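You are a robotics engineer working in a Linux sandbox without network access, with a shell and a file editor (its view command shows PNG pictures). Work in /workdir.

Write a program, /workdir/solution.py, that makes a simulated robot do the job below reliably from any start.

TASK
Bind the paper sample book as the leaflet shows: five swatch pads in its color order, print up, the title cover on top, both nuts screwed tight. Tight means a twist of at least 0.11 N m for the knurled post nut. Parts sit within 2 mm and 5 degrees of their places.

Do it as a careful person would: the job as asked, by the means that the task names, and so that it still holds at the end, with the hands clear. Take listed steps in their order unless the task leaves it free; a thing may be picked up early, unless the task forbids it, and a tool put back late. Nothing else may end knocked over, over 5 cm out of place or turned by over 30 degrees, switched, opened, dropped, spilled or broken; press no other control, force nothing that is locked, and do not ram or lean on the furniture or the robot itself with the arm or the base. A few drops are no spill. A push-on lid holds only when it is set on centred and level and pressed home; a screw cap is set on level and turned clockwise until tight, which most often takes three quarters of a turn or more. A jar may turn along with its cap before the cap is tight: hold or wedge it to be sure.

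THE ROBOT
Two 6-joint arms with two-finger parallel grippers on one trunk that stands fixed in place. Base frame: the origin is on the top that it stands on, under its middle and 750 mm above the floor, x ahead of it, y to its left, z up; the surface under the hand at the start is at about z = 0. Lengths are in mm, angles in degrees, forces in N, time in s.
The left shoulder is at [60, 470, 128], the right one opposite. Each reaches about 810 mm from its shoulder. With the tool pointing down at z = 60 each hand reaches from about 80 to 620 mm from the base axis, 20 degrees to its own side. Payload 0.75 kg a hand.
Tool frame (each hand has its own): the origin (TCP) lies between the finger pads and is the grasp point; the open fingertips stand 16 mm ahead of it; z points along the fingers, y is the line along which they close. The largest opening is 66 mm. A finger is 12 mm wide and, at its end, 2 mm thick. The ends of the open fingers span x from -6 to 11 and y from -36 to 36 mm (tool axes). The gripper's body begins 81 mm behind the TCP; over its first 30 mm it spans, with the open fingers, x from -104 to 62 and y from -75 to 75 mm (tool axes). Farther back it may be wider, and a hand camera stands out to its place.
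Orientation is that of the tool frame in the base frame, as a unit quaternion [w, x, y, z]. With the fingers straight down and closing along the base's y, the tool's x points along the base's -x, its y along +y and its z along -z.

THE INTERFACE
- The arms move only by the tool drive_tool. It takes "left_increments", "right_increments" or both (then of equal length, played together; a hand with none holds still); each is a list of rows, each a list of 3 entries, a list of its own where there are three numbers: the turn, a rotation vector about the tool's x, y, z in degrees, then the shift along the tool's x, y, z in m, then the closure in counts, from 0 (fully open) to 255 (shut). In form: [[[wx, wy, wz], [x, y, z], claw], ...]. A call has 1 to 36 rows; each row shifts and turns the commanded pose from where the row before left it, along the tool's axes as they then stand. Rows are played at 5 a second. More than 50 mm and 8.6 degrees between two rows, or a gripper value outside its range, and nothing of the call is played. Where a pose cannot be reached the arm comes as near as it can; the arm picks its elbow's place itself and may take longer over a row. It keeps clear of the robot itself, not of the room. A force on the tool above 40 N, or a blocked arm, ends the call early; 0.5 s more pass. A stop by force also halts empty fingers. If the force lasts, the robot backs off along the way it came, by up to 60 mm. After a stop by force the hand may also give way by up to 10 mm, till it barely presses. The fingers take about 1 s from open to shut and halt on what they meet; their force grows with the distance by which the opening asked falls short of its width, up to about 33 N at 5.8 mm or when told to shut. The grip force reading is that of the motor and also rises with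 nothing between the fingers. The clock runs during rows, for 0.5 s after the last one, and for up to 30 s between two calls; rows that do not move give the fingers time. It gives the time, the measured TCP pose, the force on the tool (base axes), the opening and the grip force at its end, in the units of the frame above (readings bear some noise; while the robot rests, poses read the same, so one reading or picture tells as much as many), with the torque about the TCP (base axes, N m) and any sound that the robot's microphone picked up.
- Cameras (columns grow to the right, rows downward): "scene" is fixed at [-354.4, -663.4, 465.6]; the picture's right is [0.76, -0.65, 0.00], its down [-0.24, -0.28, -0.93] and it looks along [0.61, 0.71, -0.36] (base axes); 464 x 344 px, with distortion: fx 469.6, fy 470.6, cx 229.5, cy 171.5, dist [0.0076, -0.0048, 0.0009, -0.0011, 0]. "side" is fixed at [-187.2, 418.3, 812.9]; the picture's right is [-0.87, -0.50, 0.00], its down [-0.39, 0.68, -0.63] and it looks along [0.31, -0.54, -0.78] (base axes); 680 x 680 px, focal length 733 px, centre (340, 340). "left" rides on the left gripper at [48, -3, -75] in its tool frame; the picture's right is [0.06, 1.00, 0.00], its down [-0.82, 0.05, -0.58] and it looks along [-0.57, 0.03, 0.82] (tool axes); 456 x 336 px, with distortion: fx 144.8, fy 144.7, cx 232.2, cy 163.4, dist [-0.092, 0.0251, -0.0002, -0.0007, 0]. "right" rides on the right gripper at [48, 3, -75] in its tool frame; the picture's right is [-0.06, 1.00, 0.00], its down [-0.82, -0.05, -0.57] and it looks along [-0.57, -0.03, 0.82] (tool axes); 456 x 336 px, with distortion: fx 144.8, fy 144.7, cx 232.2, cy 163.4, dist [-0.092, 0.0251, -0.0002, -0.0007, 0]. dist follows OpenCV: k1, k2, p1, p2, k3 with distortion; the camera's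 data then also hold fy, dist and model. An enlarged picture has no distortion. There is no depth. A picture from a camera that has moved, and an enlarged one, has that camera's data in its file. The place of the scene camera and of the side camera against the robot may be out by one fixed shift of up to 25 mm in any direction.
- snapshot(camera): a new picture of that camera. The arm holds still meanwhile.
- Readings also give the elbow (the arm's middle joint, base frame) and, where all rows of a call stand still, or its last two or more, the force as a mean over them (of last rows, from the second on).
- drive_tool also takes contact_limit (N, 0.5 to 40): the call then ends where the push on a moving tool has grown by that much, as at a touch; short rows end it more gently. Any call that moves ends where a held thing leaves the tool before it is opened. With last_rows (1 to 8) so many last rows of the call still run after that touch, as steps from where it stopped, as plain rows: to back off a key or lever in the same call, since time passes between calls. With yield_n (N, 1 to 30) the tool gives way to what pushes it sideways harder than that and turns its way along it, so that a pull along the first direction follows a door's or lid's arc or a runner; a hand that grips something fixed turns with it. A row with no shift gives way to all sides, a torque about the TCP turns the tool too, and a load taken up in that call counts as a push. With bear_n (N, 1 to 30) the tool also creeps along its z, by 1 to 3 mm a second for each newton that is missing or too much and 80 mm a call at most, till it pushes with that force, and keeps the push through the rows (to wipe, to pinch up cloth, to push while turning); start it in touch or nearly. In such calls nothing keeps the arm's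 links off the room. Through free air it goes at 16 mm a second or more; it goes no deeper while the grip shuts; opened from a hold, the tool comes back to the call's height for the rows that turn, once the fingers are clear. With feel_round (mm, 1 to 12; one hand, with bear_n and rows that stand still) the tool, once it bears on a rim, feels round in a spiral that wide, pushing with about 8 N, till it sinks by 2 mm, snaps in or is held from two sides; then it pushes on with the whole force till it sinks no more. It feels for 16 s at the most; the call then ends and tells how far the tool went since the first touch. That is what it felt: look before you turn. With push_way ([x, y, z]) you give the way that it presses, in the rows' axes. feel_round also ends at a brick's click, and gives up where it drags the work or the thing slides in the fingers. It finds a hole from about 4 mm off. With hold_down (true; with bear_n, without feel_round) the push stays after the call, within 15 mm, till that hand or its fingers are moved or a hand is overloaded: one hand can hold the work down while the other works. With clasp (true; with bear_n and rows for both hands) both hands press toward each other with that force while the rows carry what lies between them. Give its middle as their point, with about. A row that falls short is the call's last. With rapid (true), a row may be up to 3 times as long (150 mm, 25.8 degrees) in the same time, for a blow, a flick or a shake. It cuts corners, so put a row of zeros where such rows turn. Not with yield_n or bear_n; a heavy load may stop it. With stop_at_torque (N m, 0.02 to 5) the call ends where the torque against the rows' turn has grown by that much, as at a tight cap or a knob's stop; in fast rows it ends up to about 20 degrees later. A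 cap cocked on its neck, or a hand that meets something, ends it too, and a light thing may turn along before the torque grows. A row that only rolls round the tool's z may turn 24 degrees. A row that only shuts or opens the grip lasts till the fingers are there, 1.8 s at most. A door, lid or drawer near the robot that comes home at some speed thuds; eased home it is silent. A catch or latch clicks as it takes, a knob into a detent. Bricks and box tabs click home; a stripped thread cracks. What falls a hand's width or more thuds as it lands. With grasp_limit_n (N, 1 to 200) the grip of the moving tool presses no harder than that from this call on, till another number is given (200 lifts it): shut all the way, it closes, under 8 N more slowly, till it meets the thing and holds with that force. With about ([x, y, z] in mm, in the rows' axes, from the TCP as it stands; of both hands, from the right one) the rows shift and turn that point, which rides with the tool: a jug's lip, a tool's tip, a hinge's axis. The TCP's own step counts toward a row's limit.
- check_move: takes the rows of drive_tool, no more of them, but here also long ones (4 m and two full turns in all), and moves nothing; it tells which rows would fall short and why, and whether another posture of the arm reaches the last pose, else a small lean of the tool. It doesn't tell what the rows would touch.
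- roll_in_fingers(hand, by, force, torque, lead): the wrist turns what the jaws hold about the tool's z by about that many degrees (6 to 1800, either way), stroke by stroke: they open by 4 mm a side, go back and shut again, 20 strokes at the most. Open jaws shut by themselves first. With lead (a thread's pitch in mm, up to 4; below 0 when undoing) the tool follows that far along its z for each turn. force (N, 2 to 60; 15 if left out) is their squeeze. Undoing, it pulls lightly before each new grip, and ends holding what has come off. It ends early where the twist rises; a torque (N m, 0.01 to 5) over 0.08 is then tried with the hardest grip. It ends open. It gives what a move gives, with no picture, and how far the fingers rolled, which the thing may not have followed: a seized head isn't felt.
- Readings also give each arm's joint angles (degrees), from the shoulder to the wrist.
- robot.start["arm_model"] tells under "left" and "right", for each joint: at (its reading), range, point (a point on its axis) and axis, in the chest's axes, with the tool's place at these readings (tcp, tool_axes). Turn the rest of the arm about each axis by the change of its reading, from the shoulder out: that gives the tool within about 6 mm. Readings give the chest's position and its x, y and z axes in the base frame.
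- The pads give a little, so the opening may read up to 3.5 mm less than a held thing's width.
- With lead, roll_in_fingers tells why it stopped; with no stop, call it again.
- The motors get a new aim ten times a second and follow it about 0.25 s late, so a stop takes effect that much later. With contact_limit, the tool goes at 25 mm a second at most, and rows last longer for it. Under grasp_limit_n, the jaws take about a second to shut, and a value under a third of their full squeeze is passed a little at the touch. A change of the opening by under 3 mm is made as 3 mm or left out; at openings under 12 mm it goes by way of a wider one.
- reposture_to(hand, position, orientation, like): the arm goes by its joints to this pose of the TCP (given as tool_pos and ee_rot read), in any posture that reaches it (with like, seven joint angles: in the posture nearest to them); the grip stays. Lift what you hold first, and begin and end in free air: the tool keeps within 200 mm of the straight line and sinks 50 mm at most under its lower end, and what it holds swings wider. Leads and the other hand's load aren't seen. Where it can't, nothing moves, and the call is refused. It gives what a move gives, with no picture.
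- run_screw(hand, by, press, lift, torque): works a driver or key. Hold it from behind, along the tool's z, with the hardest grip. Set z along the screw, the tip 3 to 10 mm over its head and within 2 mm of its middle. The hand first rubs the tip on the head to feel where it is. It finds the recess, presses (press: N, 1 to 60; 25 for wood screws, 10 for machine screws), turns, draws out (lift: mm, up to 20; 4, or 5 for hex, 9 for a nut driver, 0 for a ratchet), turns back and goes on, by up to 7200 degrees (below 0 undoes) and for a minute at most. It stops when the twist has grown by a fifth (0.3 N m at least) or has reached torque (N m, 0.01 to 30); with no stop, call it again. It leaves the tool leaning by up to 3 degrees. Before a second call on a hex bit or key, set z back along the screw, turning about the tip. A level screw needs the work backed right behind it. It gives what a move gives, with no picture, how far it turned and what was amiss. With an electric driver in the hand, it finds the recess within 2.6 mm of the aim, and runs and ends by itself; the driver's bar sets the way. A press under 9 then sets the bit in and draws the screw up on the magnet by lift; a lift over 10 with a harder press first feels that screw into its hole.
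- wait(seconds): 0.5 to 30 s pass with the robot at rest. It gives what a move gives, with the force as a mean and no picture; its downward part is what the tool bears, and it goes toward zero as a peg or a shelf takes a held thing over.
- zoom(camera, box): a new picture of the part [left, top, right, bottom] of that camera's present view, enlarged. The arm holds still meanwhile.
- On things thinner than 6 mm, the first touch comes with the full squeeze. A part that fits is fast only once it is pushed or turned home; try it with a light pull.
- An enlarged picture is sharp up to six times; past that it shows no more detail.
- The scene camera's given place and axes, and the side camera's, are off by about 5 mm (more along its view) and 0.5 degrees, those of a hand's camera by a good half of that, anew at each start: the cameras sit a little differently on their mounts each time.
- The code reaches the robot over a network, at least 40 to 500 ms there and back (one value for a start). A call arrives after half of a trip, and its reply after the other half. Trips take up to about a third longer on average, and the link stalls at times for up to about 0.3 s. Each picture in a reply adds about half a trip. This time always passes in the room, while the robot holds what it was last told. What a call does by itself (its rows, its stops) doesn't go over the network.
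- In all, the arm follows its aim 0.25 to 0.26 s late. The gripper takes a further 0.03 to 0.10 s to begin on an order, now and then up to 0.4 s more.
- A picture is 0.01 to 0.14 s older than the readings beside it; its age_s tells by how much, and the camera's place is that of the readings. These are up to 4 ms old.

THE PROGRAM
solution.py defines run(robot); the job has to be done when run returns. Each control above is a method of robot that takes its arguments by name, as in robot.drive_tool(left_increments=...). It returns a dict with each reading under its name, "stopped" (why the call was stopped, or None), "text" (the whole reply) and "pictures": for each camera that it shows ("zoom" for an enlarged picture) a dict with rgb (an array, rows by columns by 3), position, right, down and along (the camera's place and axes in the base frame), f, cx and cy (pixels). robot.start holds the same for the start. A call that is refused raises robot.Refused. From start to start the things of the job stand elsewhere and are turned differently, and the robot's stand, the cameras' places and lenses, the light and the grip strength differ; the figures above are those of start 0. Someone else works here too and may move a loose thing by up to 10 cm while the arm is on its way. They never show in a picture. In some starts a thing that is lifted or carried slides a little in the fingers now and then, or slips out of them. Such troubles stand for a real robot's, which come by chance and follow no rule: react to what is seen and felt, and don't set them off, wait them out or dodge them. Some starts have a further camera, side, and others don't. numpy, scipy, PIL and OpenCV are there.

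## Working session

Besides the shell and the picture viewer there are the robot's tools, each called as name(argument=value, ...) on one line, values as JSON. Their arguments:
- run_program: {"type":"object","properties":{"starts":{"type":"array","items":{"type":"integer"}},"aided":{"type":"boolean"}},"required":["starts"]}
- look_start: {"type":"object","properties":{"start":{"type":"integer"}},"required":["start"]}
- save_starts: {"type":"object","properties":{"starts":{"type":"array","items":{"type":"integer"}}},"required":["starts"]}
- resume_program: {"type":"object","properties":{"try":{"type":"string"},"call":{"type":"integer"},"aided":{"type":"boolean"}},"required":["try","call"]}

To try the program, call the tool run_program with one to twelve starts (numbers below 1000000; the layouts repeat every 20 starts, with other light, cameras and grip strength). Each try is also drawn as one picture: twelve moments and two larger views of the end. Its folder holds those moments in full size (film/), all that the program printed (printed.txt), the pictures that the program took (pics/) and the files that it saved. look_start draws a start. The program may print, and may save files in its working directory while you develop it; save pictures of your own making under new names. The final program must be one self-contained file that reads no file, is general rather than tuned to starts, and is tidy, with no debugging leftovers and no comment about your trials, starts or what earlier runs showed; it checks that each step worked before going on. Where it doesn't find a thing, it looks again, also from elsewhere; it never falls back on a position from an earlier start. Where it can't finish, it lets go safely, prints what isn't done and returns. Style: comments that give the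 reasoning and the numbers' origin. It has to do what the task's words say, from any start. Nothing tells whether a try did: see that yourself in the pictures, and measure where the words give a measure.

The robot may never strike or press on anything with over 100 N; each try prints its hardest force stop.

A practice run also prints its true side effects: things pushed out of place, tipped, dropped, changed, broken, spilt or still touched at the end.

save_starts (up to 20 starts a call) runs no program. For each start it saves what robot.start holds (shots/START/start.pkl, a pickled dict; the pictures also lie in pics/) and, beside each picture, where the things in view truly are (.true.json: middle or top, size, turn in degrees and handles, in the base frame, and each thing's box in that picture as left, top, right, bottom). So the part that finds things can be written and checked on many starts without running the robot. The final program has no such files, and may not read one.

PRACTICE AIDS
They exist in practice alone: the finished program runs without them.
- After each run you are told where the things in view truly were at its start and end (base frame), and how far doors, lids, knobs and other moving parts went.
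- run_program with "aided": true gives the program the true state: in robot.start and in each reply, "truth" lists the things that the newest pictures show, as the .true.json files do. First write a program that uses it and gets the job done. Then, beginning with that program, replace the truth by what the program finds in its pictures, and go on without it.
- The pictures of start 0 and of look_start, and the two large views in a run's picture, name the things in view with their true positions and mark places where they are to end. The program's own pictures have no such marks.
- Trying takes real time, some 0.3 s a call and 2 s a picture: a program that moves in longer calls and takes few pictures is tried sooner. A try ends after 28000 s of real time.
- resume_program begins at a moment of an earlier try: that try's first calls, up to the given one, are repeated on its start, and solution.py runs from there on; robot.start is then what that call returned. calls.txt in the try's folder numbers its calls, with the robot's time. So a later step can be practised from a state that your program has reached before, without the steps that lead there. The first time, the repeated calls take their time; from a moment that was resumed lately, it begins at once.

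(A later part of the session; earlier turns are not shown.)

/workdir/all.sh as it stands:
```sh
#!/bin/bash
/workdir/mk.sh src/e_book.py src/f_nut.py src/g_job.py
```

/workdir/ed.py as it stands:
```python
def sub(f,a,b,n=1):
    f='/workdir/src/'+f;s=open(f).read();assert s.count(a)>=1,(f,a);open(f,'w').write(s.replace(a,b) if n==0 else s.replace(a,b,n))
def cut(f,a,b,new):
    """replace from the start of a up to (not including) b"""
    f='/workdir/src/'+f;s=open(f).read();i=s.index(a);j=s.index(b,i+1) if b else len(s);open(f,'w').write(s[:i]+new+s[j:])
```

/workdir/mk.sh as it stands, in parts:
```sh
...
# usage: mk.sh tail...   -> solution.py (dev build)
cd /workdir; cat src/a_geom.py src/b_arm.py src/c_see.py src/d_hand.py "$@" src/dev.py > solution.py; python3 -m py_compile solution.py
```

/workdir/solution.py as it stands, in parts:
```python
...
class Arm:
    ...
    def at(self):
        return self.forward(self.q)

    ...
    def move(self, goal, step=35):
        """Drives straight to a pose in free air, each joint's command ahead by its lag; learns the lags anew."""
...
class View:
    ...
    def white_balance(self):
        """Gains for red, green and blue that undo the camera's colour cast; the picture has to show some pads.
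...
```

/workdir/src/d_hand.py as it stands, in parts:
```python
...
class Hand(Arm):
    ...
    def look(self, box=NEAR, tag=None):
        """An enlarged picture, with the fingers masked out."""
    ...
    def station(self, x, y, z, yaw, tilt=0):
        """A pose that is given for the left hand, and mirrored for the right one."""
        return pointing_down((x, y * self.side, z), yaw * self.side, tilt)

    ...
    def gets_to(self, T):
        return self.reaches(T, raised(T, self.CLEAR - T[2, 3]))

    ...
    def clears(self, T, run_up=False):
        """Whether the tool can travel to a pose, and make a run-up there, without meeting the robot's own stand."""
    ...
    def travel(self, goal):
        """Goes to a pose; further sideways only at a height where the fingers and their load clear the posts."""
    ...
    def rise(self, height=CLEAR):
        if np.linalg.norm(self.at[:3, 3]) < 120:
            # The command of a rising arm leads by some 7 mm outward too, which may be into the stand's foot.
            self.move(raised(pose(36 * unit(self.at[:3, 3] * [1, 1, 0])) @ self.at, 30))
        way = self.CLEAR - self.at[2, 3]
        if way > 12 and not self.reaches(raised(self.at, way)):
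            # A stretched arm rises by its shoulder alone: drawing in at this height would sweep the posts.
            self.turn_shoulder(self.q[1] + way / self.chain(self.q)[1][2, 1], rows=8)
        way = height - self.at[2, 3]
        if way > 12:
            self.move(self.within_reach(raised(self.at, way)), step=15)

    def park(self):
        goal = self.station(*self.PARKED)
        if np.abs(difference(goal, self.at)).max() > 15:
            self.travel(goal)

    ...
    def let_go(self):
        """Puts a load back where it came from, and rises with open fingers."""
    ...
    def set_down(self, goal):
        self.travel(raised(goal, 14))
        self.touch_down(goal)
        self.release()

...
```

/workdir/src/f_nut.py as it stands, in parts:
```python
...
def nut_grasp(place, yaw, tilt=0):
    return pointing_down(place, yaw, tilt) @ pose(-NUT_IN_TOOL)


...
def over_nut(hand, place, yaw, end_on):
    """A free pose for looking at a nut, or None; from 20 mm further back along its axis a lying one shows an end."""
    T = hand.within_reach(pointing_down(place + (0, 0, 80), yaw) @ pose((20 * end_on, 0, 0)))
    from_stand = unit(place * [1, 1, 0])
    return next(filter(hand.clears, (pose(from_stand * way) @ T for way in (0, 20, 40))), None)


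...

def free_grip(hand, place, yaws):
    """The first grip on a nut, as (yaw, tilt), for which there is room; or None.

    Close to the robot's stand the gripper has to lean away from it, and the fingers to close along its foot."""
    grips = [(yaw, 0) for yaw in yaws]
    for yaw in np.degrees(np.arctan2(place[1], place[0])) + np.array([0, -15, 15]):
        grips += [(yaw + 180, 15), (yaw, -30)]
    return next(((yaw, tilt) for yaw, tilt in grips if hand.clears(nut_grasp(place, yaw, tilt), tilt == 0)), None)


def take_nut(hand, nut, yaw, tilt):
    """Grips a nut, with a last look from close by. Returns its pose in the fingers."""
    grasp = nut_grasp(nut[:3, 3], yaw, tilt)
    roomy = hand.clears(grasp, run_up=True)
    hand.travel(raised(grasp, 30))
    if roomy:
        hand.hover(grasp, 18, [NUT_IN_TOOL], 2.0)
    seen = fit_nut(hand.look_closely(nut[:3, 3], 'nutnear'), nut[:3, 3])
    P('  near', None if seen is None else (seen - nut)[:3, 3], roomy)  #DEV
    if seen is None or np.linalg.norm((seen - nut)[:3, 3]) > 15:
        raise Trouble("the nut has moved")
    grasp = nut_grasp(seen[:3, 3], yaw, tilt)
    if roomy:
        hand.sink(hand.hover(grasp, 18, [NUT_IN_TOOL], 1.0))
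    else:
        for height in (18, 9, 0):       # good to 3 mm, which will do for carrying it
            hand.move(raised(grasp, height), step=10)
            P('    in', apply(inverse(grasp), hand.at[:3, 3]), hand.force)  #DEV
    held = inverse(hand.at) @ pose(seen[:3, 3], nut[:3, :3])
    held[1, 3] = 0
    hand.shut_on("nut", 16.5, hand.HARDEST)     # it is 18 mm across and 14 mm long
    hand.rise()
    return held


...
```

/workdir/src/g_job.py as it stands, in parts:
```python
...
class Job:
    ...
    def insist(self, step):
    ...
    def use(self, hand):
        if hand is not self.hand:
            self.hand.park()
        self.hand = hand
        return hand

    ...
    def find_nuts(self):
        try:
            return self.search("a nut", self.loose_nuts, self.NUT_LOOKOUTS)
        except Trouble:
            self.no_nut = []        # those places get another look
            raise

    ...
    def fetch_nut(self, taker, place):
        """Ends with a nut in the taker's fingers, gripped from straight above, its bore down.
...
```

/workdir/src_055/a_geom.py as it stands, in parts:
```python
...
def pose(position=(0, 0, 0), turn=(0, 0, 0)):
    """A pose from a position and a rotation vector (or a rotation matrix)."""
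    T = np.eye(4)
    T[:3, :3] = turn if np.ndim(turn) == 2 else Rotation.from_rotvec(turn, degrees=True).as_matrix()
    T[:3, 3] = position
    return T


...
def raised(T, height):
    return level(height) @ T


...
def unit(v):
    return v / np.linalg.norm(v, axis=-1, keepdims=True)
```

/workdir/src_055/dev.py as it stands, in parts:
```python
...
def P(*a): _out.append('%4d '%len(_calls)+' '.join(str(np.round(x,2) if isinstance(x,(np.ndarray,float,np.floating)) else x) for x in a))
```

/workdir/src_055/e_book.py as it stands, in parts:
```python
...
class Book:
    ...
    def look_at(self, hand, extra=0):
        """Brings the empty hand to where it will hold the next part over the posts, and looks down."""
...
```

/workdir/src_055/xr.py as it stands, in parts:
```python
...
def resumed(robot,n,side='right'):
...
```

```bash
cd /workdir && cat >> src/a_geom.py <<'E'


def from_stand(T, way):
    """A pose moved so far away from the robot's stand, which is at the origin."""
    return pose(way * unit(T[:3, 3] * [1, 1, 0])) @ T
E
python3 - <<'E'
from ed import *
sub('d_hand.py','''self.move(raised(pose(36 * unit(self.at[:3, 3] * [1, 1, 0])) @ self.at, 30))''','''self.move(raised(from_stand(self.at, 36), 30))''')
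sub('f_nut.py','''    from_stand = unit(place * [1, 1, 0])
    return next(filter(hand.clears, (pose(from_stand * way) @ T for way in (0, 20, 40))), None)''','''    return next(filter(hand.clears, (from_stand(T, way) for way in (0, 20, 40))), None)''')
cut('f_nut.py','def free_grip','def take_nut','''def free_grip(hand, place, yaws):
    """The first grip on a nut, as (yaw, tilt), for which there is room; or None.

    A look from close by may yet put the nut 10 mm nearer to the robot's stand. Right beside that, the gripper
    has to lean away from it, and the fingers to close along its foot."""
    for yaw in yaws:
        grasp = nut_grasp(place, yaw)
        if hand.gets_to(grasp) and hand.clears(from_stand(grasp, -10), run_up=True):
            return yaw, 0
    for yaw in np.degrees(np.arctan2(place[1], place[0])) + np.array([0, -15, 15]):
        for grip in (yaw + 180, 15), (yaw, -30):
            if hand.clears(nut_grasp(place, *grip)):
                return grip
    return None


''')
E
cat > src/y2.py <<'E'

def nuts(robot):
    r=robot.snapshot(camera='right');P('TRUE',[(t['centre'],t['yaw'],t['tilt']) for t in r['truth'] if 'nut' in t['name'] and 'centre' in t])
def run(robot):
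    job=resumed(robot,716)
    for h in job.hands:
        job.use(h);h.travel(h.station(*h.PARKED));h.gains=h.look().white_balance();job.book.look_at(h)
    R,L=job.hands
    for taker,new in (R,(30,-105)),(R,(76,0)),(L,(70,60)),(L,(85,-30)),(R,(90,-65)),(R,(-10,-120)),(R,None):
        P('FETCH',taker.hand)
        job.insist(lambda again: job.fetch_nut(taker, job.find_nuts()[0]))
        nuts(robot)
        if new:
            h=job.hand;place=np.array([*new,7.]);grip=free_grip(h,place,[job.across]);P('PUT',new,grip)
            try: h.set_down(nut_grasp(place,*grip))
            except Exception as e: P('PUT FAILED',e)
            h.let_go();nuts(robot)
    job.hand.let_go();job.hand.park()
E
./mk.sh src/e_book.py src/f_nut.py src/g_job.py src/xr.py src/y2.py && wc -l solution.py
```

```text
1903 solution.py
```

resume_program(try="047_start716", call=631, aided=true)

```text
start 716: the program ran to its end; ended at 1913 s after 554 calls; force stops 0; side effects: none; picture: runs/061_start716/film.png
truly, at the start (base frame, mm): purple swatch pad middle [322.0, 190.0, 24.0], turned -87.0 degrees; green swatch pad middle [152.0, 181.0, 24.0], turned -87.0 degrees; yellow swatch pad middle [178.0, -269.0, 24.0], turned -87.0 degrees; orange swatch pad middle [348.0, -259.0, 24.0], turned 93.0 degrees; red swatch pad middle [237.0, 186.0, 24.0], turned 93.0 degrees; title cover middle [335.0, -34.0, 21.0], turned -87.0 degrees; knurled post nut middle [86.0, -61.0, 7.0], turned -136.0 degrees; knurled post nut middle [112.0, -157.0, 9.0], turned 100.0 degrees; white swatch pad middle [263.0, -264.0, 24.0], turned -87.0 degrees; sample book board middle [250.0, -39.0, 10.0], turned -87.0 degrees; back cover middle [225.0, -40.0, 38.0], turned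 -87.0 degrees; leaflet middle [532.0, 89.0, 133.0], turned -87.0 degrees
truly, at the end (base frame, mm): purple swatch pad middle [229.0, -48.0, 18.0], turned -88.0 degrees; green swatch pad middle [229.0, -48.0, 26.0], turned -87.0 degrees; yellow swatch pad middle [229.0, -48.0, 34.0], turned -88.0 degrees; orange swatch pad middle [229.0, -48.0, 42.0], turned -88.0 degrees; red swatch pad middle [229.0, -48.0, 50.0], turned -88.0 degrees; title cover middle [228.0, -48.0, 56.0], turned -87.0 degrees; knurled post nut middle [243.0, 1.0, 64.0], turned 132.0 degrees; knurled post nut middle [0.0, -127.0, 7.0], turned 112.0 degrees; white swatch pad middle [265.0, -271.0, 24.0], turned -87.0 degrees; back cover middle [229.0, -48.0, 38.0], turned -88.0 degrees; sample book board middle [254.0, -47.0, 10.0], turned -87.0 degrees; leaflet middle [532.0, 89.0, 133.0], turned -87.0 degrees; tied bouquet middle [513.0, 622.0, 221.0], turned -90.0 degrees; glass jar middle [497.0, 615.0, 79.0], turned -90.0 degrees
```

```bash
cd /workdir && cp solution_clean_ctx10.py solution.py; grep -v -e hover -e touch -e nutfit -e '  in ' -e ' bore' -e ' spot' runs/061_start716/trace.txt | cut -c1-170 | sed 's/np.float64//'
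```

```text
  10     find [(0.81, 88), (0.81, 88), (0.81, 88), (0.69, 64)]
  24     find [(0.9, 107)]
  28 FETCH right
  54   nut [ 74.3  -68.62   3.42] [0.23 0.97 0.03] right
  59   free grip ((-193.21655009623157), 0)
  72   near [-1.05 -1.58  0.99] True
  78   grip 13.3 31.2
 110   nut [ 347.31 -258.04   16.59] [-0.03  1.    0.05] right
 122   near [-2.5   2.09 -0.06] True
 126   grip 16.8 30.9
 148   nut [ 355.48 -252.42   17.17] [-0.01  0.    1.  ] right
 150   free grip ((-177.41586404938352), 0)
 161   near [-2.19  0.55 -0.64] True
 165   grip 16.6 30.9
 167 TRUE [([243.0, 1.0, 64.0], 132.0, 0), ([352.0, -258.0, 105.0], 159.0, 0)]
 169 PUT (30, -105) ((105.94539590092285), 15)
 185 TRUE [([243.0, 1.0, 64.0], 132.0, 0), ([35.0, -110.0, 7.0], 84.0, 0)]
 185 FETCH right
 198   nut [ 30.91 -99.59   1.7 ] [-0.01 -0.    1.  ] right
 201   free grip ((-207.41586404938352), 0)
 214   near [-2.28 -0.71  1.09] True
 220   grip 16.6 31.2
 223 TRUE [([243.0, 1.0, 64.0], 132.0, 0), ([45.0, -144.0, 104.0], 85.0, 1)]
 225 PUT (76, 0) ((180.0), 15)
 241 TRUE [([243.0, 1.0, 64.0], 132.0, 0), ([79.0, -5.0, 7.0], 109.0, 0)]
 241 FETCH left
 255   nut [79.57  2.96  9.1 ] [ 0.01 -0.01  1.  ] left
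 260   free grip ((182.1316120857911), 15)
 273   near [ 1.69 -1.66  0.37] True
 277   grip 15.8 31.2
 299   nut [151.86 183.96  20.06] [ 0.01 -0.    1.  ] left
 301   free grip ((-177.41586404938352), 0)
 310   near [ 2.76 -0.31 -1.45] True
 314   grip 16.6 30.9
 316 TRUE [([243.0, 1.0, 64.0], 132.0, 0), ([153.0, 178.0, 106.0], 114.0, 0)]
 317 PUT (70, 60) ((-177.41586404938352), 0)
 331 TRUE [([243.0, 1.0, 64.0], 132.0, 0), ([65.0, 54.0, 7.0], 113.0, 0)]
 331 FETCH left
 343   nut [65.62 61.94  7.84] [ 0.   -0.01  1.  ] left
 348   free grip ((223.34915099358543), 15)
 361   near [ 1.93 -3.18 -0.42] True
 366   grip 16.6 31.2
 389   nut [150.03 185.27  20.44] [ 0.01 -0.    1.  ] left
 391   free grip ((-177.41586404938352), 0)
 400   near [ 3.    0.1  -1.71] True
 404   grip 16.3 31.1
 406 TRUE [([243.0, 1.0, 64.0], 132.0, 0), ([153.0, 178.0, 106.0], 113.0, 1)]
 407 PUT (85, -30) ((-177.41586404938352), 0)
 421 TRUE [([243.0, 1.0, 64.0], 132.0, 0), ([82.0, -36.0, 7.0], 113.0, 0)]
 421 FETCH right
 435   nut [ 78.64 -24.34   1.15] [-0.   -0.01  1.  ] right
 440   free grip ((162.80218203276897), 15)
 451   near [-0.03 -3.65 -0.39] True
 456   grip 17.1 30.8
 480   nut [ 179.24 -265.19   14.57] [-0.  0.  1.] right
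 482   free grip ((-177.41586404938352), 0)
 491   near [-1.98 -0.84  1.36] True
 495   grip 16.6 31.4
 497 TRUE [([243.0, 1.0, 64.0], 132.0, 0), ([178.0, -274.0, 108.0], 112.0, 1)]
 498 PUT (90, -65) ((-177.41586404938352), 0)
 514 TRUE [([243.0, 1.0, 64.0], 132.0, 0), ([95.0, -74.0, 7.0], 113.0, 0)]
 514 FETCH right
 526   nut [ 91.79 -63.87   1.5 ] [-0.01 -0.01  1.  ] right
 528   free grip ((-177.41586404938352), 0)
 536   near [-1.82 -1.81  0.84] True
 541   grip 15.8 31.3
 544 TRUE [([243.0, 1.0, 64.0], 132.0, 0), ([124.0, -95.0, 109.0], 113.0, 0)]
 545 PUT (-10, -120) ((-177.41586404938352), 0)
 560 TRUE [([243.0, 1.0, 64.0], 132.0, 0), ([-3.0, -129.0, 7.0], 112.0, 0)]
 560 FETCH right
 598   nut [  -8.75 -116.73    1.62] [-0.   -0.01  1.  ] right
 601   free grip ((-207.41586404938352), 0)
 614   near [-1.55 -2.14  0.97] True
 619   grip 17.0 31.8
 621 TRUE [([243.0, 1.0, 64.0], 132.0, 0), ([-2.0, -131.0, 110.0], 113.0, 2)]
```

```bash
cd /workdir && python3 - <<'E'
from ed import *
sub('d_hand.py','''        if np.linalg.norm(self.at[:3, 3]) < 120:
            # The command of a rising arm leads by some 7 mm outward too, which may be into the stand's foot.
''','''        if np.linalg.norm(self.at[:3, 3]) < 90:
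            # A rising arm's command also leads by some 7 mm sideways, which here would be into the stand's foot.
''')
E
python3 final.py && wc solution.py && grep -n "DEV\| P(" solution.py; python3 -m pyflakes solution.py; cp solution.py solution_clean_ctx11.py; rm -rf src_062; cp -r src src_062; diff solution_clean_ctx10.py solution.py | grep -c '^[<>]'
```

```text
1802 lines; longest 120 ; over 120: 0
 1802 11884 93382 solution.py
118
python3.13: No module named pyflakes
```

run_program(starts=[803,900,903,907,908,910,911,913,914,916,917,919])

```text
start 803: the program ran to its end; ended at 2257 s after 1178 calls; force stops 0; side effects: none; picture: runs/062_start803/film.png
truly, at the start (base frame, mm): purple swatch pad middle [322.0, 240.0, 24.0], turned -87.0 degrees; green swatch pad middle [152.0, 231.0, 24.0], turned -87.0 degrees; yellow swatch pad middle [178.0, -219.0, 24.0], turned -87.0 degrees; orange swatch pad middle [348.0, -209.0, 24.0], turned 93.0 degrees; red swatch pad middle [237.0, 236.0, 24.0], turned 93.0 degrees; title cover middle [335.0, 16.0, 21.0], turned -87.0 degrees; knurled post nut middle [137.0, 15.0, 19.0], turned 62.0 degrees; knurled post nut middle [99.0, -87.0, 7.0], turned 170.0 degrees; back cover middle [225.0, 10.0, 38.0], turned -87.0 degrees; sample book board middle [250.0, 11.0, 10.0], turned -87.0 degrees; white swatch pad middle [263.0, -214.0, 24.0], turned -87.0 degrees; leaflet middle [545.0, 53.0, 133.0], turned -81.0 degrees; tied bouquet middle [513.0, 672.0, 221.0], turned -90.0 degrees; glass jar middle [497.0, 665.0, 79.0], turned -90.0 degrees
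truly, at the end (base frame, mm): purple swatch pad middle [226.0, 7.0, 18.0], turned -87.0 degrees; green swatch pad middle [226.0, 7.0, 26.0], turned -87.0 degrees; yellow swatch pad middle [226.0, 7.0, 34.0], turned -87.0 degrees; orange swatch pad middle [226.0, 7.0, 42.0], turned -87.0 degrees; red swatch pad middle [226.0, 7.0, 50.0], turned -87.0 degrees; title cover middle [226.0, 7.0, 56.0], turned -87.0 degrees; knurled post nut middle [239.0, 56.0, 64.0], turned -34.0 degrees; knurled post nut middle [244.0, -40.0, 64.0], turned -159.0 degrees; white swatch pad middle [264.0, -216.0, 24.0], turned -87.0 degrees; back cover middle [226.0, 7.0, 38.0], turned -87.0 degrees; sample book board middle [251.0, 8.0, 10.0], turned -87.0 degrees; leaflet middle [545.0, 53.0, 133.0], turned -81.0 degrees
The leaflet's order, from the bottom up: purple, green, yellow, orange, red
A step has to be done again: the left arm was stopped: stopped in row 10 (left hand): the held thing left the tool; the commanded pose is now the measured one
A step has to be done again: the right arm was stopped: stopped in row 5 (right hand): the held thing left the tool; the commanded pose is now the measured one
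A step has to be done again: the right arm was stopped: stopped in row 9 (right hand): the held thing left the tool; the commanded pose is now the measured one
A nut is screwed down with at least 0.16 N m.
A nut is screwed down with at least 0.15 N m.
The book is bound.

start 900: the program ran to its end; ended at 1764 s after 846 calls; force stops 0; side effects: none; picture: runs/062_start900/film.png
truly, at the start (base frame, mm): purple swatch pad middle [322.0, 190.0, 24.0], turned -87.0 degrees; green swatch pad middle [152.0, 181.0, 24.0], turned -87.0 degrees; yellow swatch pad middle [178.0, -269.0, 24.0], turned -87.0 degrees; orange swatch pad middle [348.0, -259.0, 24.0], turned 93.0 degrees; red swatch pad middle [237.0, 186.0, 24.0], turned 93.0 degrees; title cover middle [335.0, -34.0, 21.0], turned -87.0 degrees; knurled post nut middle [69.0, -178.0, 7.0], turned 37.0 degrees; knurled post nut middle [112.0, -164.0, 7.0], turned -123.0 degrees; white swatch pad middle [263.0, -264.0, 24.0], turned -87.0 degrees; sample book board middle [250.0, -39.0, 10.0], turned -87.0 degrees; back cover middle [225.0, -40.0, 38.0], turned -87.0 degrees; leaflet middle [530.0, -65.0, 133.0], turned -86.0 degrees
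truly, at the end (base frame, mm): purple swatch pad middle [226.0, -39.0, 18.0], turned -87.0 degrees; green swatch pad middle [226.0, -39.0, 26.0], turned -87.0 degrees; yellow swatch pad middle [225.0, -39.0, 34.0], turned -87.0 degrees; orange swatch pad middle [226.0, -40.0, 42.0], turned -87.0 degrees; red swatch pad middle [225.0, -40.0, 50.0], turned -87.0 degrees; title cover middle [225.0, -39.0, 56.0], turned -87.0 degrees; knurled post nut middle [239.0, 9.0, 64.0], turned 127.0 degrees; knurled post nut middle [244.0, -86.0, 64.0], turned -39.0 degrees; white swatch pad middle [263.0, -263.0, 24.0], turned -87.0 degrees; back cover middle [226.0, -39.0, 38.0], turned -87.0 degrees; sample book board middle [250.0, -39.0, 10.0], turned -87.0 degrees; leaflet middle [530.0, -65.0, 133.0], turned -86.0 degrees; tied bouquet middle [513.0, 622.0, 221.0], turned -90.0 degrees; glass jar middle [497.0, 615.0, 79.0], turned -90.0 degrees
The leaflet's order, from the bottom up: purple, green, yellow, orange, red
A nut is screwed down with at least 0.16 N m.
A nut is screwed down with at least 0.14 N m.
The book is bound.

start 903: the program ran to its end; ended at 1647 s after 921 calls; force stops 0; side effects: none; picture: runs/062_start903/film.png
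truly, at the start (base frame, mm): purple swatch pad middle [322.0, 241.0, 24.0], turned -87.0 degrees; green swatch pad middle [152.0, 231.0, 24.0], turned -87.0 degrees; yellow swatch pad middle [178.0, -219.0, 24.0], turned -87.0 degrees; orange swatch pad middle [348.0, -209.0, 24.0], turned 93.0 degrees; red swatch pad middle [237.0, 236.0, 24.0], turned 93.0 degrees; title cover middle [335.0, 16.0, 21.0], turned -87.0 degrees; knurled post nut middle [137.0, 15.0, 19.0], turned 63.0 degrees; knurled post nut middle [99.0, -87.0, 7.0], turned 170.0 degrees; back cover middle [225.0, 10.0, 38.0], turned -87.0 degrees; sample book board middle [250.0, 11.0, 10.0], turned -87.0 degrees; white swatch pad middle [263.0, -214.0, 24.0], turned -87.0 degrees; leaflet middle [545.0, 53.0, 133.0], turned -81.0 degrees; tied bouquet middle [513.0, 672.0, 221.0], turned -90.0 degrees
truly, at the end (base frame, mm): purple swatch pad middle [225.0, 8.0, 18.0], turned -88.0 degrees; green swatch pad middle [226.0, 8.0, 26.0], turned -87.0 degrees; yellow swatch pad middle [226.0, 8.0, 34.0], turned -87.0 degrees; orange swatch pad middle [226.0, 9.0, 42.0], turned -87.0 degrees; red swatch pad middle [226.0, 8.0, 50.0], turned -87.0 degrees; title cover middle [226.0, 9.0, 56.0], turned -87.0 degrees; knurled post nut middle [239.0, 57.0, 64.0], turned -30.0 degrees; knurled post nut middle [244.0, -39.0, 64.0], turned -96.0 degrees; white swatch pad middle [263.0, -214.0, 24.0], turned -87.0 degrees; back cover middle [226.0, 8.0, 38.0], turned -87.0 degrees; sample book board middle [251.0, 11.0, 10.0], turned -87.0 degrees; leaflet middle [545.0, 53.0, 133.0], turned -81.0 degrees
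The leaflet's order, from the bottom up: purple, green, yellow, orange, red
A nut is screwed down with at least 0.15 N m.
A nut is screwed down with at least 0.16 N m.
The book is bound.

start 907: the program ran to its end; ended at 1507 s after 807 calls; force stops 0; side effects: none; picture: runs/062_start907/film.png
truly, at the start (base frame, mm): purple swatch pad middle [372.0, 190.0, 24.0], turned -87.0 degrees; green swatch pad middle [202.0, 181.0, 24.0], turned -87.0 degrees; yellow swatch pad middle [228.0, -269.0, 24.0], turned -87.0 degrees; orange swatch pad middle [398.0, -259.0, 24.0], turned 93.0 degrees; red swatch pad middle [287.0, 186.0, 24.0], turned 93.0 degrees; title cover middle [385.0, -34.0, 21.0], turned -87.0 degrees; knurled post nut middle [185.0, -80.0, 19.0], turned -72.0 degrees; knurled post nut middle [140.0, -57.0, 7.0], turned -12.0 degrees; back cover middle [275.0, -40.0, 38.0], turned -87.0 degrees; sample book board middle [300.0, -39.0, 10.0], turned -87.0 degrees; white swatch pad middle [313.0, -264.0, 24.0], turned -87.0 degrees; leaflet middle [585.0, -95.0, 133.0], turned -82.0 degrees
truly, at the end (base frame, mm): purple swatch pad middle [276.0, -41.0, 18.0], turned -87.0 degrees; green swatch pad middle [276.0, -40.0, 26.0], turned -87.0 degrees; yellow swatch pad middle [276.0, -40.0, 34.0], turned -87.0 degrees; orange swatch pad middle [275.0, -41.0, 42.0], turned -87.0 degrees; red swatch pad middle [276.0, -41.0, 50.0], turned -88.0 degrees; title cover middle [276.0, -41.0, 56.0], turned -87.0 degrees; knurled post nut middle [294.0, -88.0, 64.0], turned 18.0 degrees; knurled post nut middle [289.0, 8.0, 64.0], turned -101.0 degrees; white swatch pad middle [313.0, -264.0, 24.0], turned -87.0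 degrees; back cover middle [276.0, -41.0, 38.0], turned -87.0 degrees; sample book board middle [300.0, -40.0, 10.0], turned -87.0 degrees; leaflet middle [585.0, -95.0, 133.0], turned -82.0 degrees; tied bouquet middle [563.0, 622.0, 221.0], turned -90.0 degrees
The leaflet's order, from the bottom up: purple, green, yellow, orange, red
A nut is screwed down with at least 0.15 N m.
A nut is screwed down with at least 0.14 N m.
The book is bound.

start 908: the program ran to its end; ended at 2019 s after 1113 calls; force stops 0; side effects: none; picture: runs/062_start908/film.png
truly, at the start (base frame, mm): purple swatch pad middle [372.0, 240.0, 24.0], turned -87.0 degrees; green swatch pad middle [202.0, 231.0, 24.0], turned -87.0 degrees; yellow swatch pad middle [228.0, -219.0, 24.0], turned -87.0 degrees; orange swatch pad middle [398.0, -209.0, 24.0], turned 93.0 degrees; red swatch pad middle [287.0, 236.0, 24.0], turned 93.0 degrees; title cover middle [385.0, 16.0, 21.0], turned -87.0 degrees; knurled post nut middle [135.0, -31.0, 7.0], turned -180.0 degrees; knurled post nut middle [110.0, -98.0, 7.0], turned -148.0 degrees; white swatch pad middle [313.0, -214.0, 24.0], turned -87.0 degrees; back cover middle [275.0, 10.0, 38.0], turned -87.0 degrees; sample book board middle [300.0, 11.0, 10.0], turned -87.0 degrees; leaflet middle [595.0, -52.0, 133.0], turned -85.0 degrees
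truly, at the end (base frame, mm): purple swatch pad middle [277.0, 9.0, 18.0], turned -87.0 degrees; green swatch pad middle [277.0, 9.0, 26.0], turned -87.0 degrees; yellow swatch pad middle [276.0, 9.0, 34.0], turned -87.0 degrees; orange swatch pad middle [276.0, 9.0, 42.0], turned -87.0 degrees; red swatch pad middle [276.0, 9.0, 50.0], turned -87.0 degrees; title cover middle [276.0, 9.0, 56.0], turned -87.0 degrees; knurled post nut middle [290.0, 58.0, 64.0], turned 82.0 degrees; knurled post nut middle [295.0, -38.0, 64.0], turned -63.0 degrees; white swatch pad middle [313.0, -214.0, 24.0], turned -87.0 degrees; back cover middle [276.0, 9.0, 38.0], turned -87.0 degrees; sample book board middle [300.0, 11.0, 10.0], turned -87.0 degrees; leaflet middle [595.0, -52.0, 133.0], turned -85.0 degrees
The leaflet's order, from the bottom up: purple, green, yellow, orange, red
A step has to be done again: the right arm was stopped: stopped in row 7 (right hand): the held thing left the tool; the commanded pose is now the measured one
A step has to be done again: the holes of the orange pad missed the posts
While putting a thing back: the right arm was stopped: stopped in row 5 (right hand): the held thing left the tool; the commanded pose is now the measured one
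A nut is screwed down with at least 0.16 N m.
A nut is screwed down with at least 0.14 N m.
The book is bound.

start 910: the program ran to its end; ended at 1844 s after 907 calls; force stops 0; side effects: none; picture: runs/062_start910/film.png
truly, at the start (base frame, mm): purple swatch pad middle [322.0, 190.0, 24.0], turned -87.0 degrees; green swatch pad middle [152.0, 181.0, 24.0], turned -87.0 degrees; yellow swatch pad middle [178.0, -269.0, 24.0], turned -87.0 degrees; orange swatch pad middle [348.0, -259.0, 24.0], turned 93.0 degrees; red swatch pad middle [237.0, 186.0, 24.0], turned 93.0 degrees; title cover middle [335.0, -34.0, 21.0], turned -87.0 degrees; knurled post nut middle [156.0, -83.0, 19.0], turned 144.0 degrees; knurled post nut middle [140.0, -153.0, 19.0], turned -176.0 degrees; back cover middle [225.0, -40.0, 38.0], turned -87.0 degrees; sample book board middle [250.0, -39.0, 10.0], turned -87.0 degrees; white swatch pad middle [263.0, -264.0, 24.0], turned -87.0 degrees; leaflet middle [529.0, -131.0, 133.0], turned -88.0 degrees
truly, at the end (base frame, mm): purple swatch pad middle [225.0, -40.0, 18.0], turned -87.0 degrees; green swatch pad middle [225.0, -40.0, 26.0], turned -87.0 degrees; yellow swatch pad middle [225.0, -39.0, 34.0], turned -87.0 degrees; orange swatch pad middle [225.0, -39.0, 42.0], turned -88.0 degrees; red swatch pad middle [225.0, -39.0, 50.0], turned -88.0 degrees; title cover middle [225.0, -39.0, 56.0], turned -88.0 degrees; knurled post nut middle [243.0, -87.0, 64.0], turned -156.0 degrees; knurled post nut middle [239.0, 9.0, 64.0], turned 67.0 degrees; white swatch pad middle [263.0, -263.0, 24.0], turned -87.0 degrees; back cover middle [225.0, -39.0, 38.0], turned -87.0 degrees; leaflet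 middle [529.0, -131.0, 133.0], turned -88.0 degrees; sample book board middle [250.0, -39.0, 10.0], turned -87.0 degrees; tied bouquet middle [513.0, 622.0, 221.0], turned -90.0 degrees; glass jar middle [497.0, 615.0, 79.0], turned -90.0 degrees
The leaflet's order, from the bottom up: purple, green, yellow, orange, red
A nut is screwed down with at least 0.20 N m.
A nut is screwed down with at least 0.15 N m.
The book is bound.

start 911: the program ran to its end; ended at 1575 s after 822 calls; force stops 0; side effects: none; picture: runs/062_start911/film.png
truly, at the start (base frame, mm): purple swatch pad middle [322.0, 190.0, 24.0], turned -87.0 degrees; green swatch pad middle [152.0, 181.0, 24.0], turned -87.0 degrees; yellow swatch pad middle [178.0, -269.0, 24.0], turned -87.0 degrees; orange swatch pad middle [348.0, -259.0, 24.0], turned 93.0 degrees; red swatch pad middle [237.0, 186.0, 24.0], turned 93.0 degrees; title cover middle [335.0, -34.0, 21.0], turned -87.0 degrees; knurled post nut middle [139.0, -20.0, 19.0], turned -104.0 degrees; knurled post nut middle [85.0, -100.0, 7.0], turned -51.0 degrees; leaflet middle [520.0, -94.0, 133.0], turned -91.0 degrees; white swatch pad middle [263.0, -264.0, 24.0], turned -87.0 degrees; sample book board middle [250.0, -39.0, 10.0], turned -87.0 degrees; back cover middle [225.0, -40.0, 38.0], turned -87.0 degrees
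truly, at the end (base frame, mm): purple swatch pad middle [228.0, -47.0, 18.0], turned -88.0 degrees; green swatch pad middle [228.0, -47.0, 26.0], turned -87.0 degrees; yellow swatch pad middle [228.0, -47.0, 34.0], turned -87.0 degrees; orange swatch pad middle [228.0, -47.0, 42.0], turned -87.0 degrees; red swatch pad middle [228.0, -47.0, 50.0], turned -87.0 degrees; title cover middle [228.0, -47.0, 56.0], turned -87.0 degrees; knurled post nut middle [242.0, 2.0, 64.0], turned 164.0 degrees; knurled post nut middle [246.0, -94.0, 64.0], turned 33.0 degrees; white swatch pad middle [265.0, -269.0, 24.0], turned -87.0 degrees; back cover middle [228.0, -47.0, 38.0], turned -88.0 degrees; sample book board middle [253.0, -45.0, 10.0], turned -87.0 degrees; leaflet middle [520.0, -94.0, 133.0], turned -91.0 degrees; tied bouquet middle [513.0, 622.0, 221.0], turned -90.0 degrees; glass jar middle [497.0, 615.0, 79.0], turned -90.0 degrees
The leaflet's order, from the bottom up: purple, green, yellow, orange, red
A nut is screwed down with at least 0.15 N m.
A nut is screwed down with at least 0.14 N m.
The book is bound.

start 913: the program ran to its end; ended at 1927 s after 995 calls; force stops 0; side effects: none; picture: runs/062_start913/film.png
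truly, at the start (base frame, mm): purple swatch pad middle [372.0, 190.0, 24.0], turned -87.0 degrees; green swatch pad middle [202.0, 181.0, 24.0], turned -87.0 degrees; yellow swatch pad middle [228.0, -269.0, 24.0], turned -87.0 degrees; orange swatch pad middle [398.0, -259.0, 24.0], turned 93.0 degrees; red swatch pad middle [287.0, 186.0, 24.0], turned 93.0 degrees; title cover middle [385.0, -34.0, 21.0], turned -87.0 degrees; knurled post nut middle [178.0, -42.0, 19.0], turned -49.0 degrees; knurled post nut middle [110.0, -163.0, 7.0], turned 77.0 degrees; back cover middle [275.0, -40.0, 38.0], turned -87.0 degrees; sample book board middle [300.0, -39.0, 10.0], turned -87.0 degrees; white swatch pad middle [313.0, -264.0, 24.0], turned -87.0 degrees; leaflet middle [577.0, -6.0, 133.0], turned -89.0 degrees; tied bouquet middle [563.0, 622.0, 221.0], turned -90.0 degrees
truly, at the end (base frame, mm): purple swatch pad middle [276.0, -40.0, 18.0], turned -87.0 degrees; green swatch pad middle [276.0, -40.0, 26.0], turned -87.0 degrees; yellow swatch pad middle [275.0, -40.0, 34.0], turned -87.0 degrees; orange swatch pad middle [276.0, -40.0, 42.0], turned -87.0 degrees; red swatch pad middle [276.0, -40.0, 50.0], turned -87.0 degrees; title cover middle [275.0, -40.0, 56.0], turned -87.0 degrees; knurled post nut middle [289.0, 8.0, 64.0], turned -142.0 degrees; knurled post nut middle [294.0, -87.0, 64.0], turned 162.0 degrees; white swatch pad middle [313.0, -264.0, 24.0], turned -87.0 degrees; back cover middle [276.0, -40.0, 38.0], turned -87.0 degrees; sample book board middle [300.0, -40.0, 10.0], turned -87.0 degrees; leaflet middle [577.0, -6.0, 133.0], turned -89.0 degrees; tied bouquet middle [563.0, 622.0, 221.0], turned -90.0 degrees
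The leaflet's order, from the bottom up: purple, green, yellow, orange, red
A nut is screwed down with at least 0.14 N m.
A nut is screwed down with at least 0.18 N m.
The book is bound.

start 914: the program ran to its end; ended at 1647 s after 875 calls; force stops 0; side effects: none; picture: runs/062_start914/film.png
truly, at the start (base frame, mm): purple swatch pad middle [372.0, 240.0, 24.0], turned -87.0 degrees; green swatch pad middle [202.0, 231.0, 24.0], turned -87.0 degrees; yellow swatch pad middle [228.0, -219.0, 24.0], turned -87.0 degrees; orange swatch pad middle [398.0, -209.0, 24.0], turned 93.0 degrees; red swatch pad middle [287.0, 236.0, 24.0], turned 93.0 degrees; title cover middle [385.0, 16.0, 21.0], turned -87.0 degrees; knurled post nut middle [148.0, -96.0, 7.0], turned -20.0 degrees; knurled post nut middle [189.0, -100.0, 19.0], turned -2.0 degrees; white swatch pad middle [313.0, -214.0, 24.0], turned -87.0 degrees; back cover middle [275.0, 10.0, 38.0], turned -87.0 degrees; sample book board middle [300.0, 11.0, 10.0], turned -87.0 degrees; leaflet middle [582.0, 42.0, 133.0], turned -90.0 degrees
truly, at the end (base frame, mm): purple swatch pad middle [276.0, 10.0, 18.0], turned -87.0 degrees; green swatch pad middle [276.0, 10.0, 26.0], turned -87.0 degrees; yellow swatch pad middle [276.0, 10.0, 34.0], turned -87.0 degrees; orange swatch pad middle [276.0, 10.0, 42.0], turned -87.0 degrees; red swatch pad middle [276.0, 10.0, 50.0], turned -87.0 degrees; title cover middle [276.0, 10.0, 56.0], turned -87.0 degrees; knurled post nut middle [290.0, 59.0, 64.0], turned -105.0 degrees; knurled post nut middle [294.0, -37.0, 64.0], turned 84.0 degrees; white swatch pad middle [313.0, -214.0, 24.0], turned -87.0 degrees;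 back cover middle [276.0, 10.0, 38.0], turned -87.0 degrees; sample book board middle [300.0, 11.0, 10.0], turned -87.0 degrees; leaflet middle [582.0, 42.0, 133.0], turned -90.0 degrees
The leaflet's order, from the bottom up: purple, green, yellow, orange, red
A nut is screwed down with at least 0.15 N m.
A nut is screwed down with at least 0.15 N m.
The book is bound.

start 916: the program ran to its end; ended at 2519 s after 1255 calls; force stops 0; side effects: none; picture: runs/062_start916/film.png
truly, at the start (base frame, mm): purple swatch pad middle [322.0, 190.0, 24.0], turned -87.0 degrees; green swatch pad middle [152.0, 181.0, 24.0], turned -87.0 degrees; yellow swatch pad middle [178.0, -269.0, 24.0], turned -87.0 degrees; orange swatch pad middle [348.0, -259.0, 24.0], turned 93.0 degrees; red swatch pad middle [237.0, 186.0, 24.0], turned 93.0 degrees; title cover middle [335.0, -34.0, 21.0], turned -87.0 degrees; knurled post nut middle [86.0, -61.0, 7.0], turned -136.0 degrees; knurled post nut middle [112.0, -157.0, 9.0], turned 100.0 degrees; leaflet middle [532.0, 89.0, 133.0], turned -87.0 degrees; sample book board middle [250.0, -39.0, 10.0], turned -87.0 degrees; back cover middle [225.0, -40.0, 38.0], turned -87.0 degrees; white swatch pad middle [263.0, -264.0, 24.0], turned -87.0 degrees
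truly, at the end (base frame, mm): purple swatch pad middle [226.0, -39.0, 18.0], turned -87.0 degrees; green swatch pad middle [226.0, -39.0, 26.0], turned -87.0 degrees; yellow swatch pad middle [226.0, -39.0, 34.0], turned -87.0 degrees; orange swatch pad middle [226.0, -39.0, 42.0], turned -87.0 degrees; red swatch pad middle [226.0, -39.0, 50.0], turned -87.0 degrees; title cover middle [226.0, -39.0, 56.0], turned -87.0 degrees; knurled post nut middle [239.0, 9.0, 64.0], turned 81.0 degrees; knurled post nut middle [245.0, -87.0, 64.0], turned 109.0 degrees; white swatch pad middle [263.0, -264.0, 24.0], turned -87.0 degrees; back cover middle [226.0, -40.0, 38.0], turned -87.0 degrees; sample book board middle [250.0, -39.0, 10.0], turned -87.0 degrees; leaflet middle [532.0, 89.0, 133.0], turned -87.0 degrees; tied bouquet middle [513.0, 622.0, 221.0], turned -90.0 degrees; glass jar middle [497.0, 615.0, 79.0], turned -90.0 degrees
The leaflet's order, from the bottom up: purple, green, yellow, orange, red
A step has to be done again: the left arm was stopped: stopped in row 9 (left hand): the held thing left the tool; the commanded pose is now the measured one
A step has to be done again: the holes of the green pad missed the posts
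A step has to be done again: the left arm was stopped: stopped in row 6 (left hand): the held thing left the tool; the commanded pose is now the measured one
A nut is screwed down with at least 0.13 N m.
A nut is screwed down with at least 0.15 N m.
The book is bound.

start 917: the program ran to its end; ended at 2078 s after 929 calls; force stops 0; side effects: none; picture: runs/062_start917/film.png
truly, at the start (base frame, mm): purple swatch pad middle [322.0, 190.0, 24.0], turned -87.0 degrees; green swatch pad middle [152.0, 181.0, 24.0], turned -87.0 degrees; yellow swatch pad middle [178.0, -269.0, 24.0], turned -87.0 degrees; orange swatch pad middle [348.0, -259.0, 24.0], turned 93.0 degrees; red swatch pad middle [237.0, 186.0, 24.0], turned 93.0 degrees; title cover middle [335.0, -34.0, 21.0], turned -87.0 degrees; knurled post nut middle [97.0, -175.0, 7.0], turned 81.0 degrees; knurled post nut middle [57.0, -136.0, 7.0], turned -169.0 degrees; white swatch pad middle [263.0, -264.0, 24.0], turned -87.0 degrees; leaflet middle [528.0, -107.0, 133.0], turned -91.0 degrees; sample book board middle [250.0, -39.0, 10.0], turned -87.0 degrees; back cover middle [225.0, -40.0, 38.0], turned -87.0 degrees
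truly, at the end (base frame, mm): purple swatch pad middle [226.0, -38.0, 18.0], turned -87.0 degrees; green swatch pad middle [226.0, -38.0, 26.0], turned -87.0 degrees; yellow swatch pad middle [226.0, -38.0, 34.0], turned -87.0 degrees; orange swatch pad middle [226.0, -38.0, 42.0], turned -87.0 degrees; red swatch pad middle [226.0, -38.0, 50.0], turned -87.0 degrees; title cover middle [226.0, -38.0, 56.0], turned -87.0 degrees; knurled post nut middle [239.0, 10.0, 64.0], turned 160.0 degrees; knurled post nut middle [245.0, -86.0, 64.0], turned -175.0 degrees; white swatch pad middle [263.0, -263.0, 24.0], turned -87.0 degrees; back cover middle [226.0, -39.0, 38.0], turned -87.0 degrees; sample book board middle [250.0, -38.0, 10.0], turned -87.0 degrees; leaflet middle [528.0, -107.0, 133.0], turned -91.0 degrees; tied bouquet middle [513.0, 622.0, 221.0], turned -90.0 degrees
The leaflet's order, from the bottom up: purple, green, yellow, orange, red
A nut is screwed down with at least 0.15 N m.
A nut is screwed down with at least 0.15 N m.
The book is bound.

start 919: the program ran to its end; ended at 1732 s after 845 calls; force stops 0; side effects: none; picture: runs/062_start919/film.png
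truly, at the start (base frame, mm): purple swatch pad middle [372.0, 190.0, 24.0], turned -87.0 degrees; green swatch pad middle [202.0, 181.0, 24.0], turned -87.0 degrees; yellow swatch pad middle [228.0, -269.0, 24.0], turned -87.0 degrees; orange swatch pad middle [398.0, -259.0, 24.0], turned 93.0 degrees; red swatch pad middle [287.0, 186.0, 24.0], turned 93.0 degrees; title cover middle [385.0, -34.0, 21.0], turned -87.0 degrees; knurled post nut middle [120.0, -132.0, 7.0], turned 148.0 degrees; knurled post nut middle [170.0, 6.0, 19.0], turned 87.0 degrees; back cover middle [275.0, -40.0, 38.0], turned -87.0 degrees; white swatch pad middle [313.0, -264.0, 24.0], turned -87.0 degrees; sample book board middle [300.0, -39.0, 10.0], turned -87.0 degrees; leaflet middle [575.0, -105.0, 133.0], turned -83.0 degrees
truly, at the end (base frame, mm): purple swatch pad middle [275.0, -39.0, 18.0], turned -87.0 degrees; green swatch pad middle [276.0, -39.0, 26.0], turned -87.0 degrees; yellow swatch pad middle [276.0, -39.0, 34.0], turned -87.0 degrees; orange swatch pad middle [275.0, -39.0, 42.0], turned -87.0 degrees; red swatch pad middle [275.0, -39.0, 50.0], turned -87.0 degrees; title cover middle [275.0, -39.0, 56.0], turned -87.0 degrees; knurled post nut middle [289.0, 10.0, 64.0], turned -116.0 degrees; knurled post nut middle [294.0, -86.0, 64.0], turned 169.0 degrees; white swatch pad middle [313.0, -263.0, 24.0], turned -87.0 degrees; back cover middle [276.0, -39.0, 38.0], turned -87.0 degrees; sample book board middle [300.0, -39.0, 10.0], turned -87.0 degrees; leaflet middle [575.0, -105.0, 133.0], turned -83.0 degrees; tied bouquet middle [563.0, 622.0, 221.0], turned -90.0 degrees
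The leaflet's order, from the bottom up: purple, green, yellow, orange, red
A nut is screwed down with at least 0.15 N m.
A nut is screwed down with at least 0.17 N m.
The book is bound.
```

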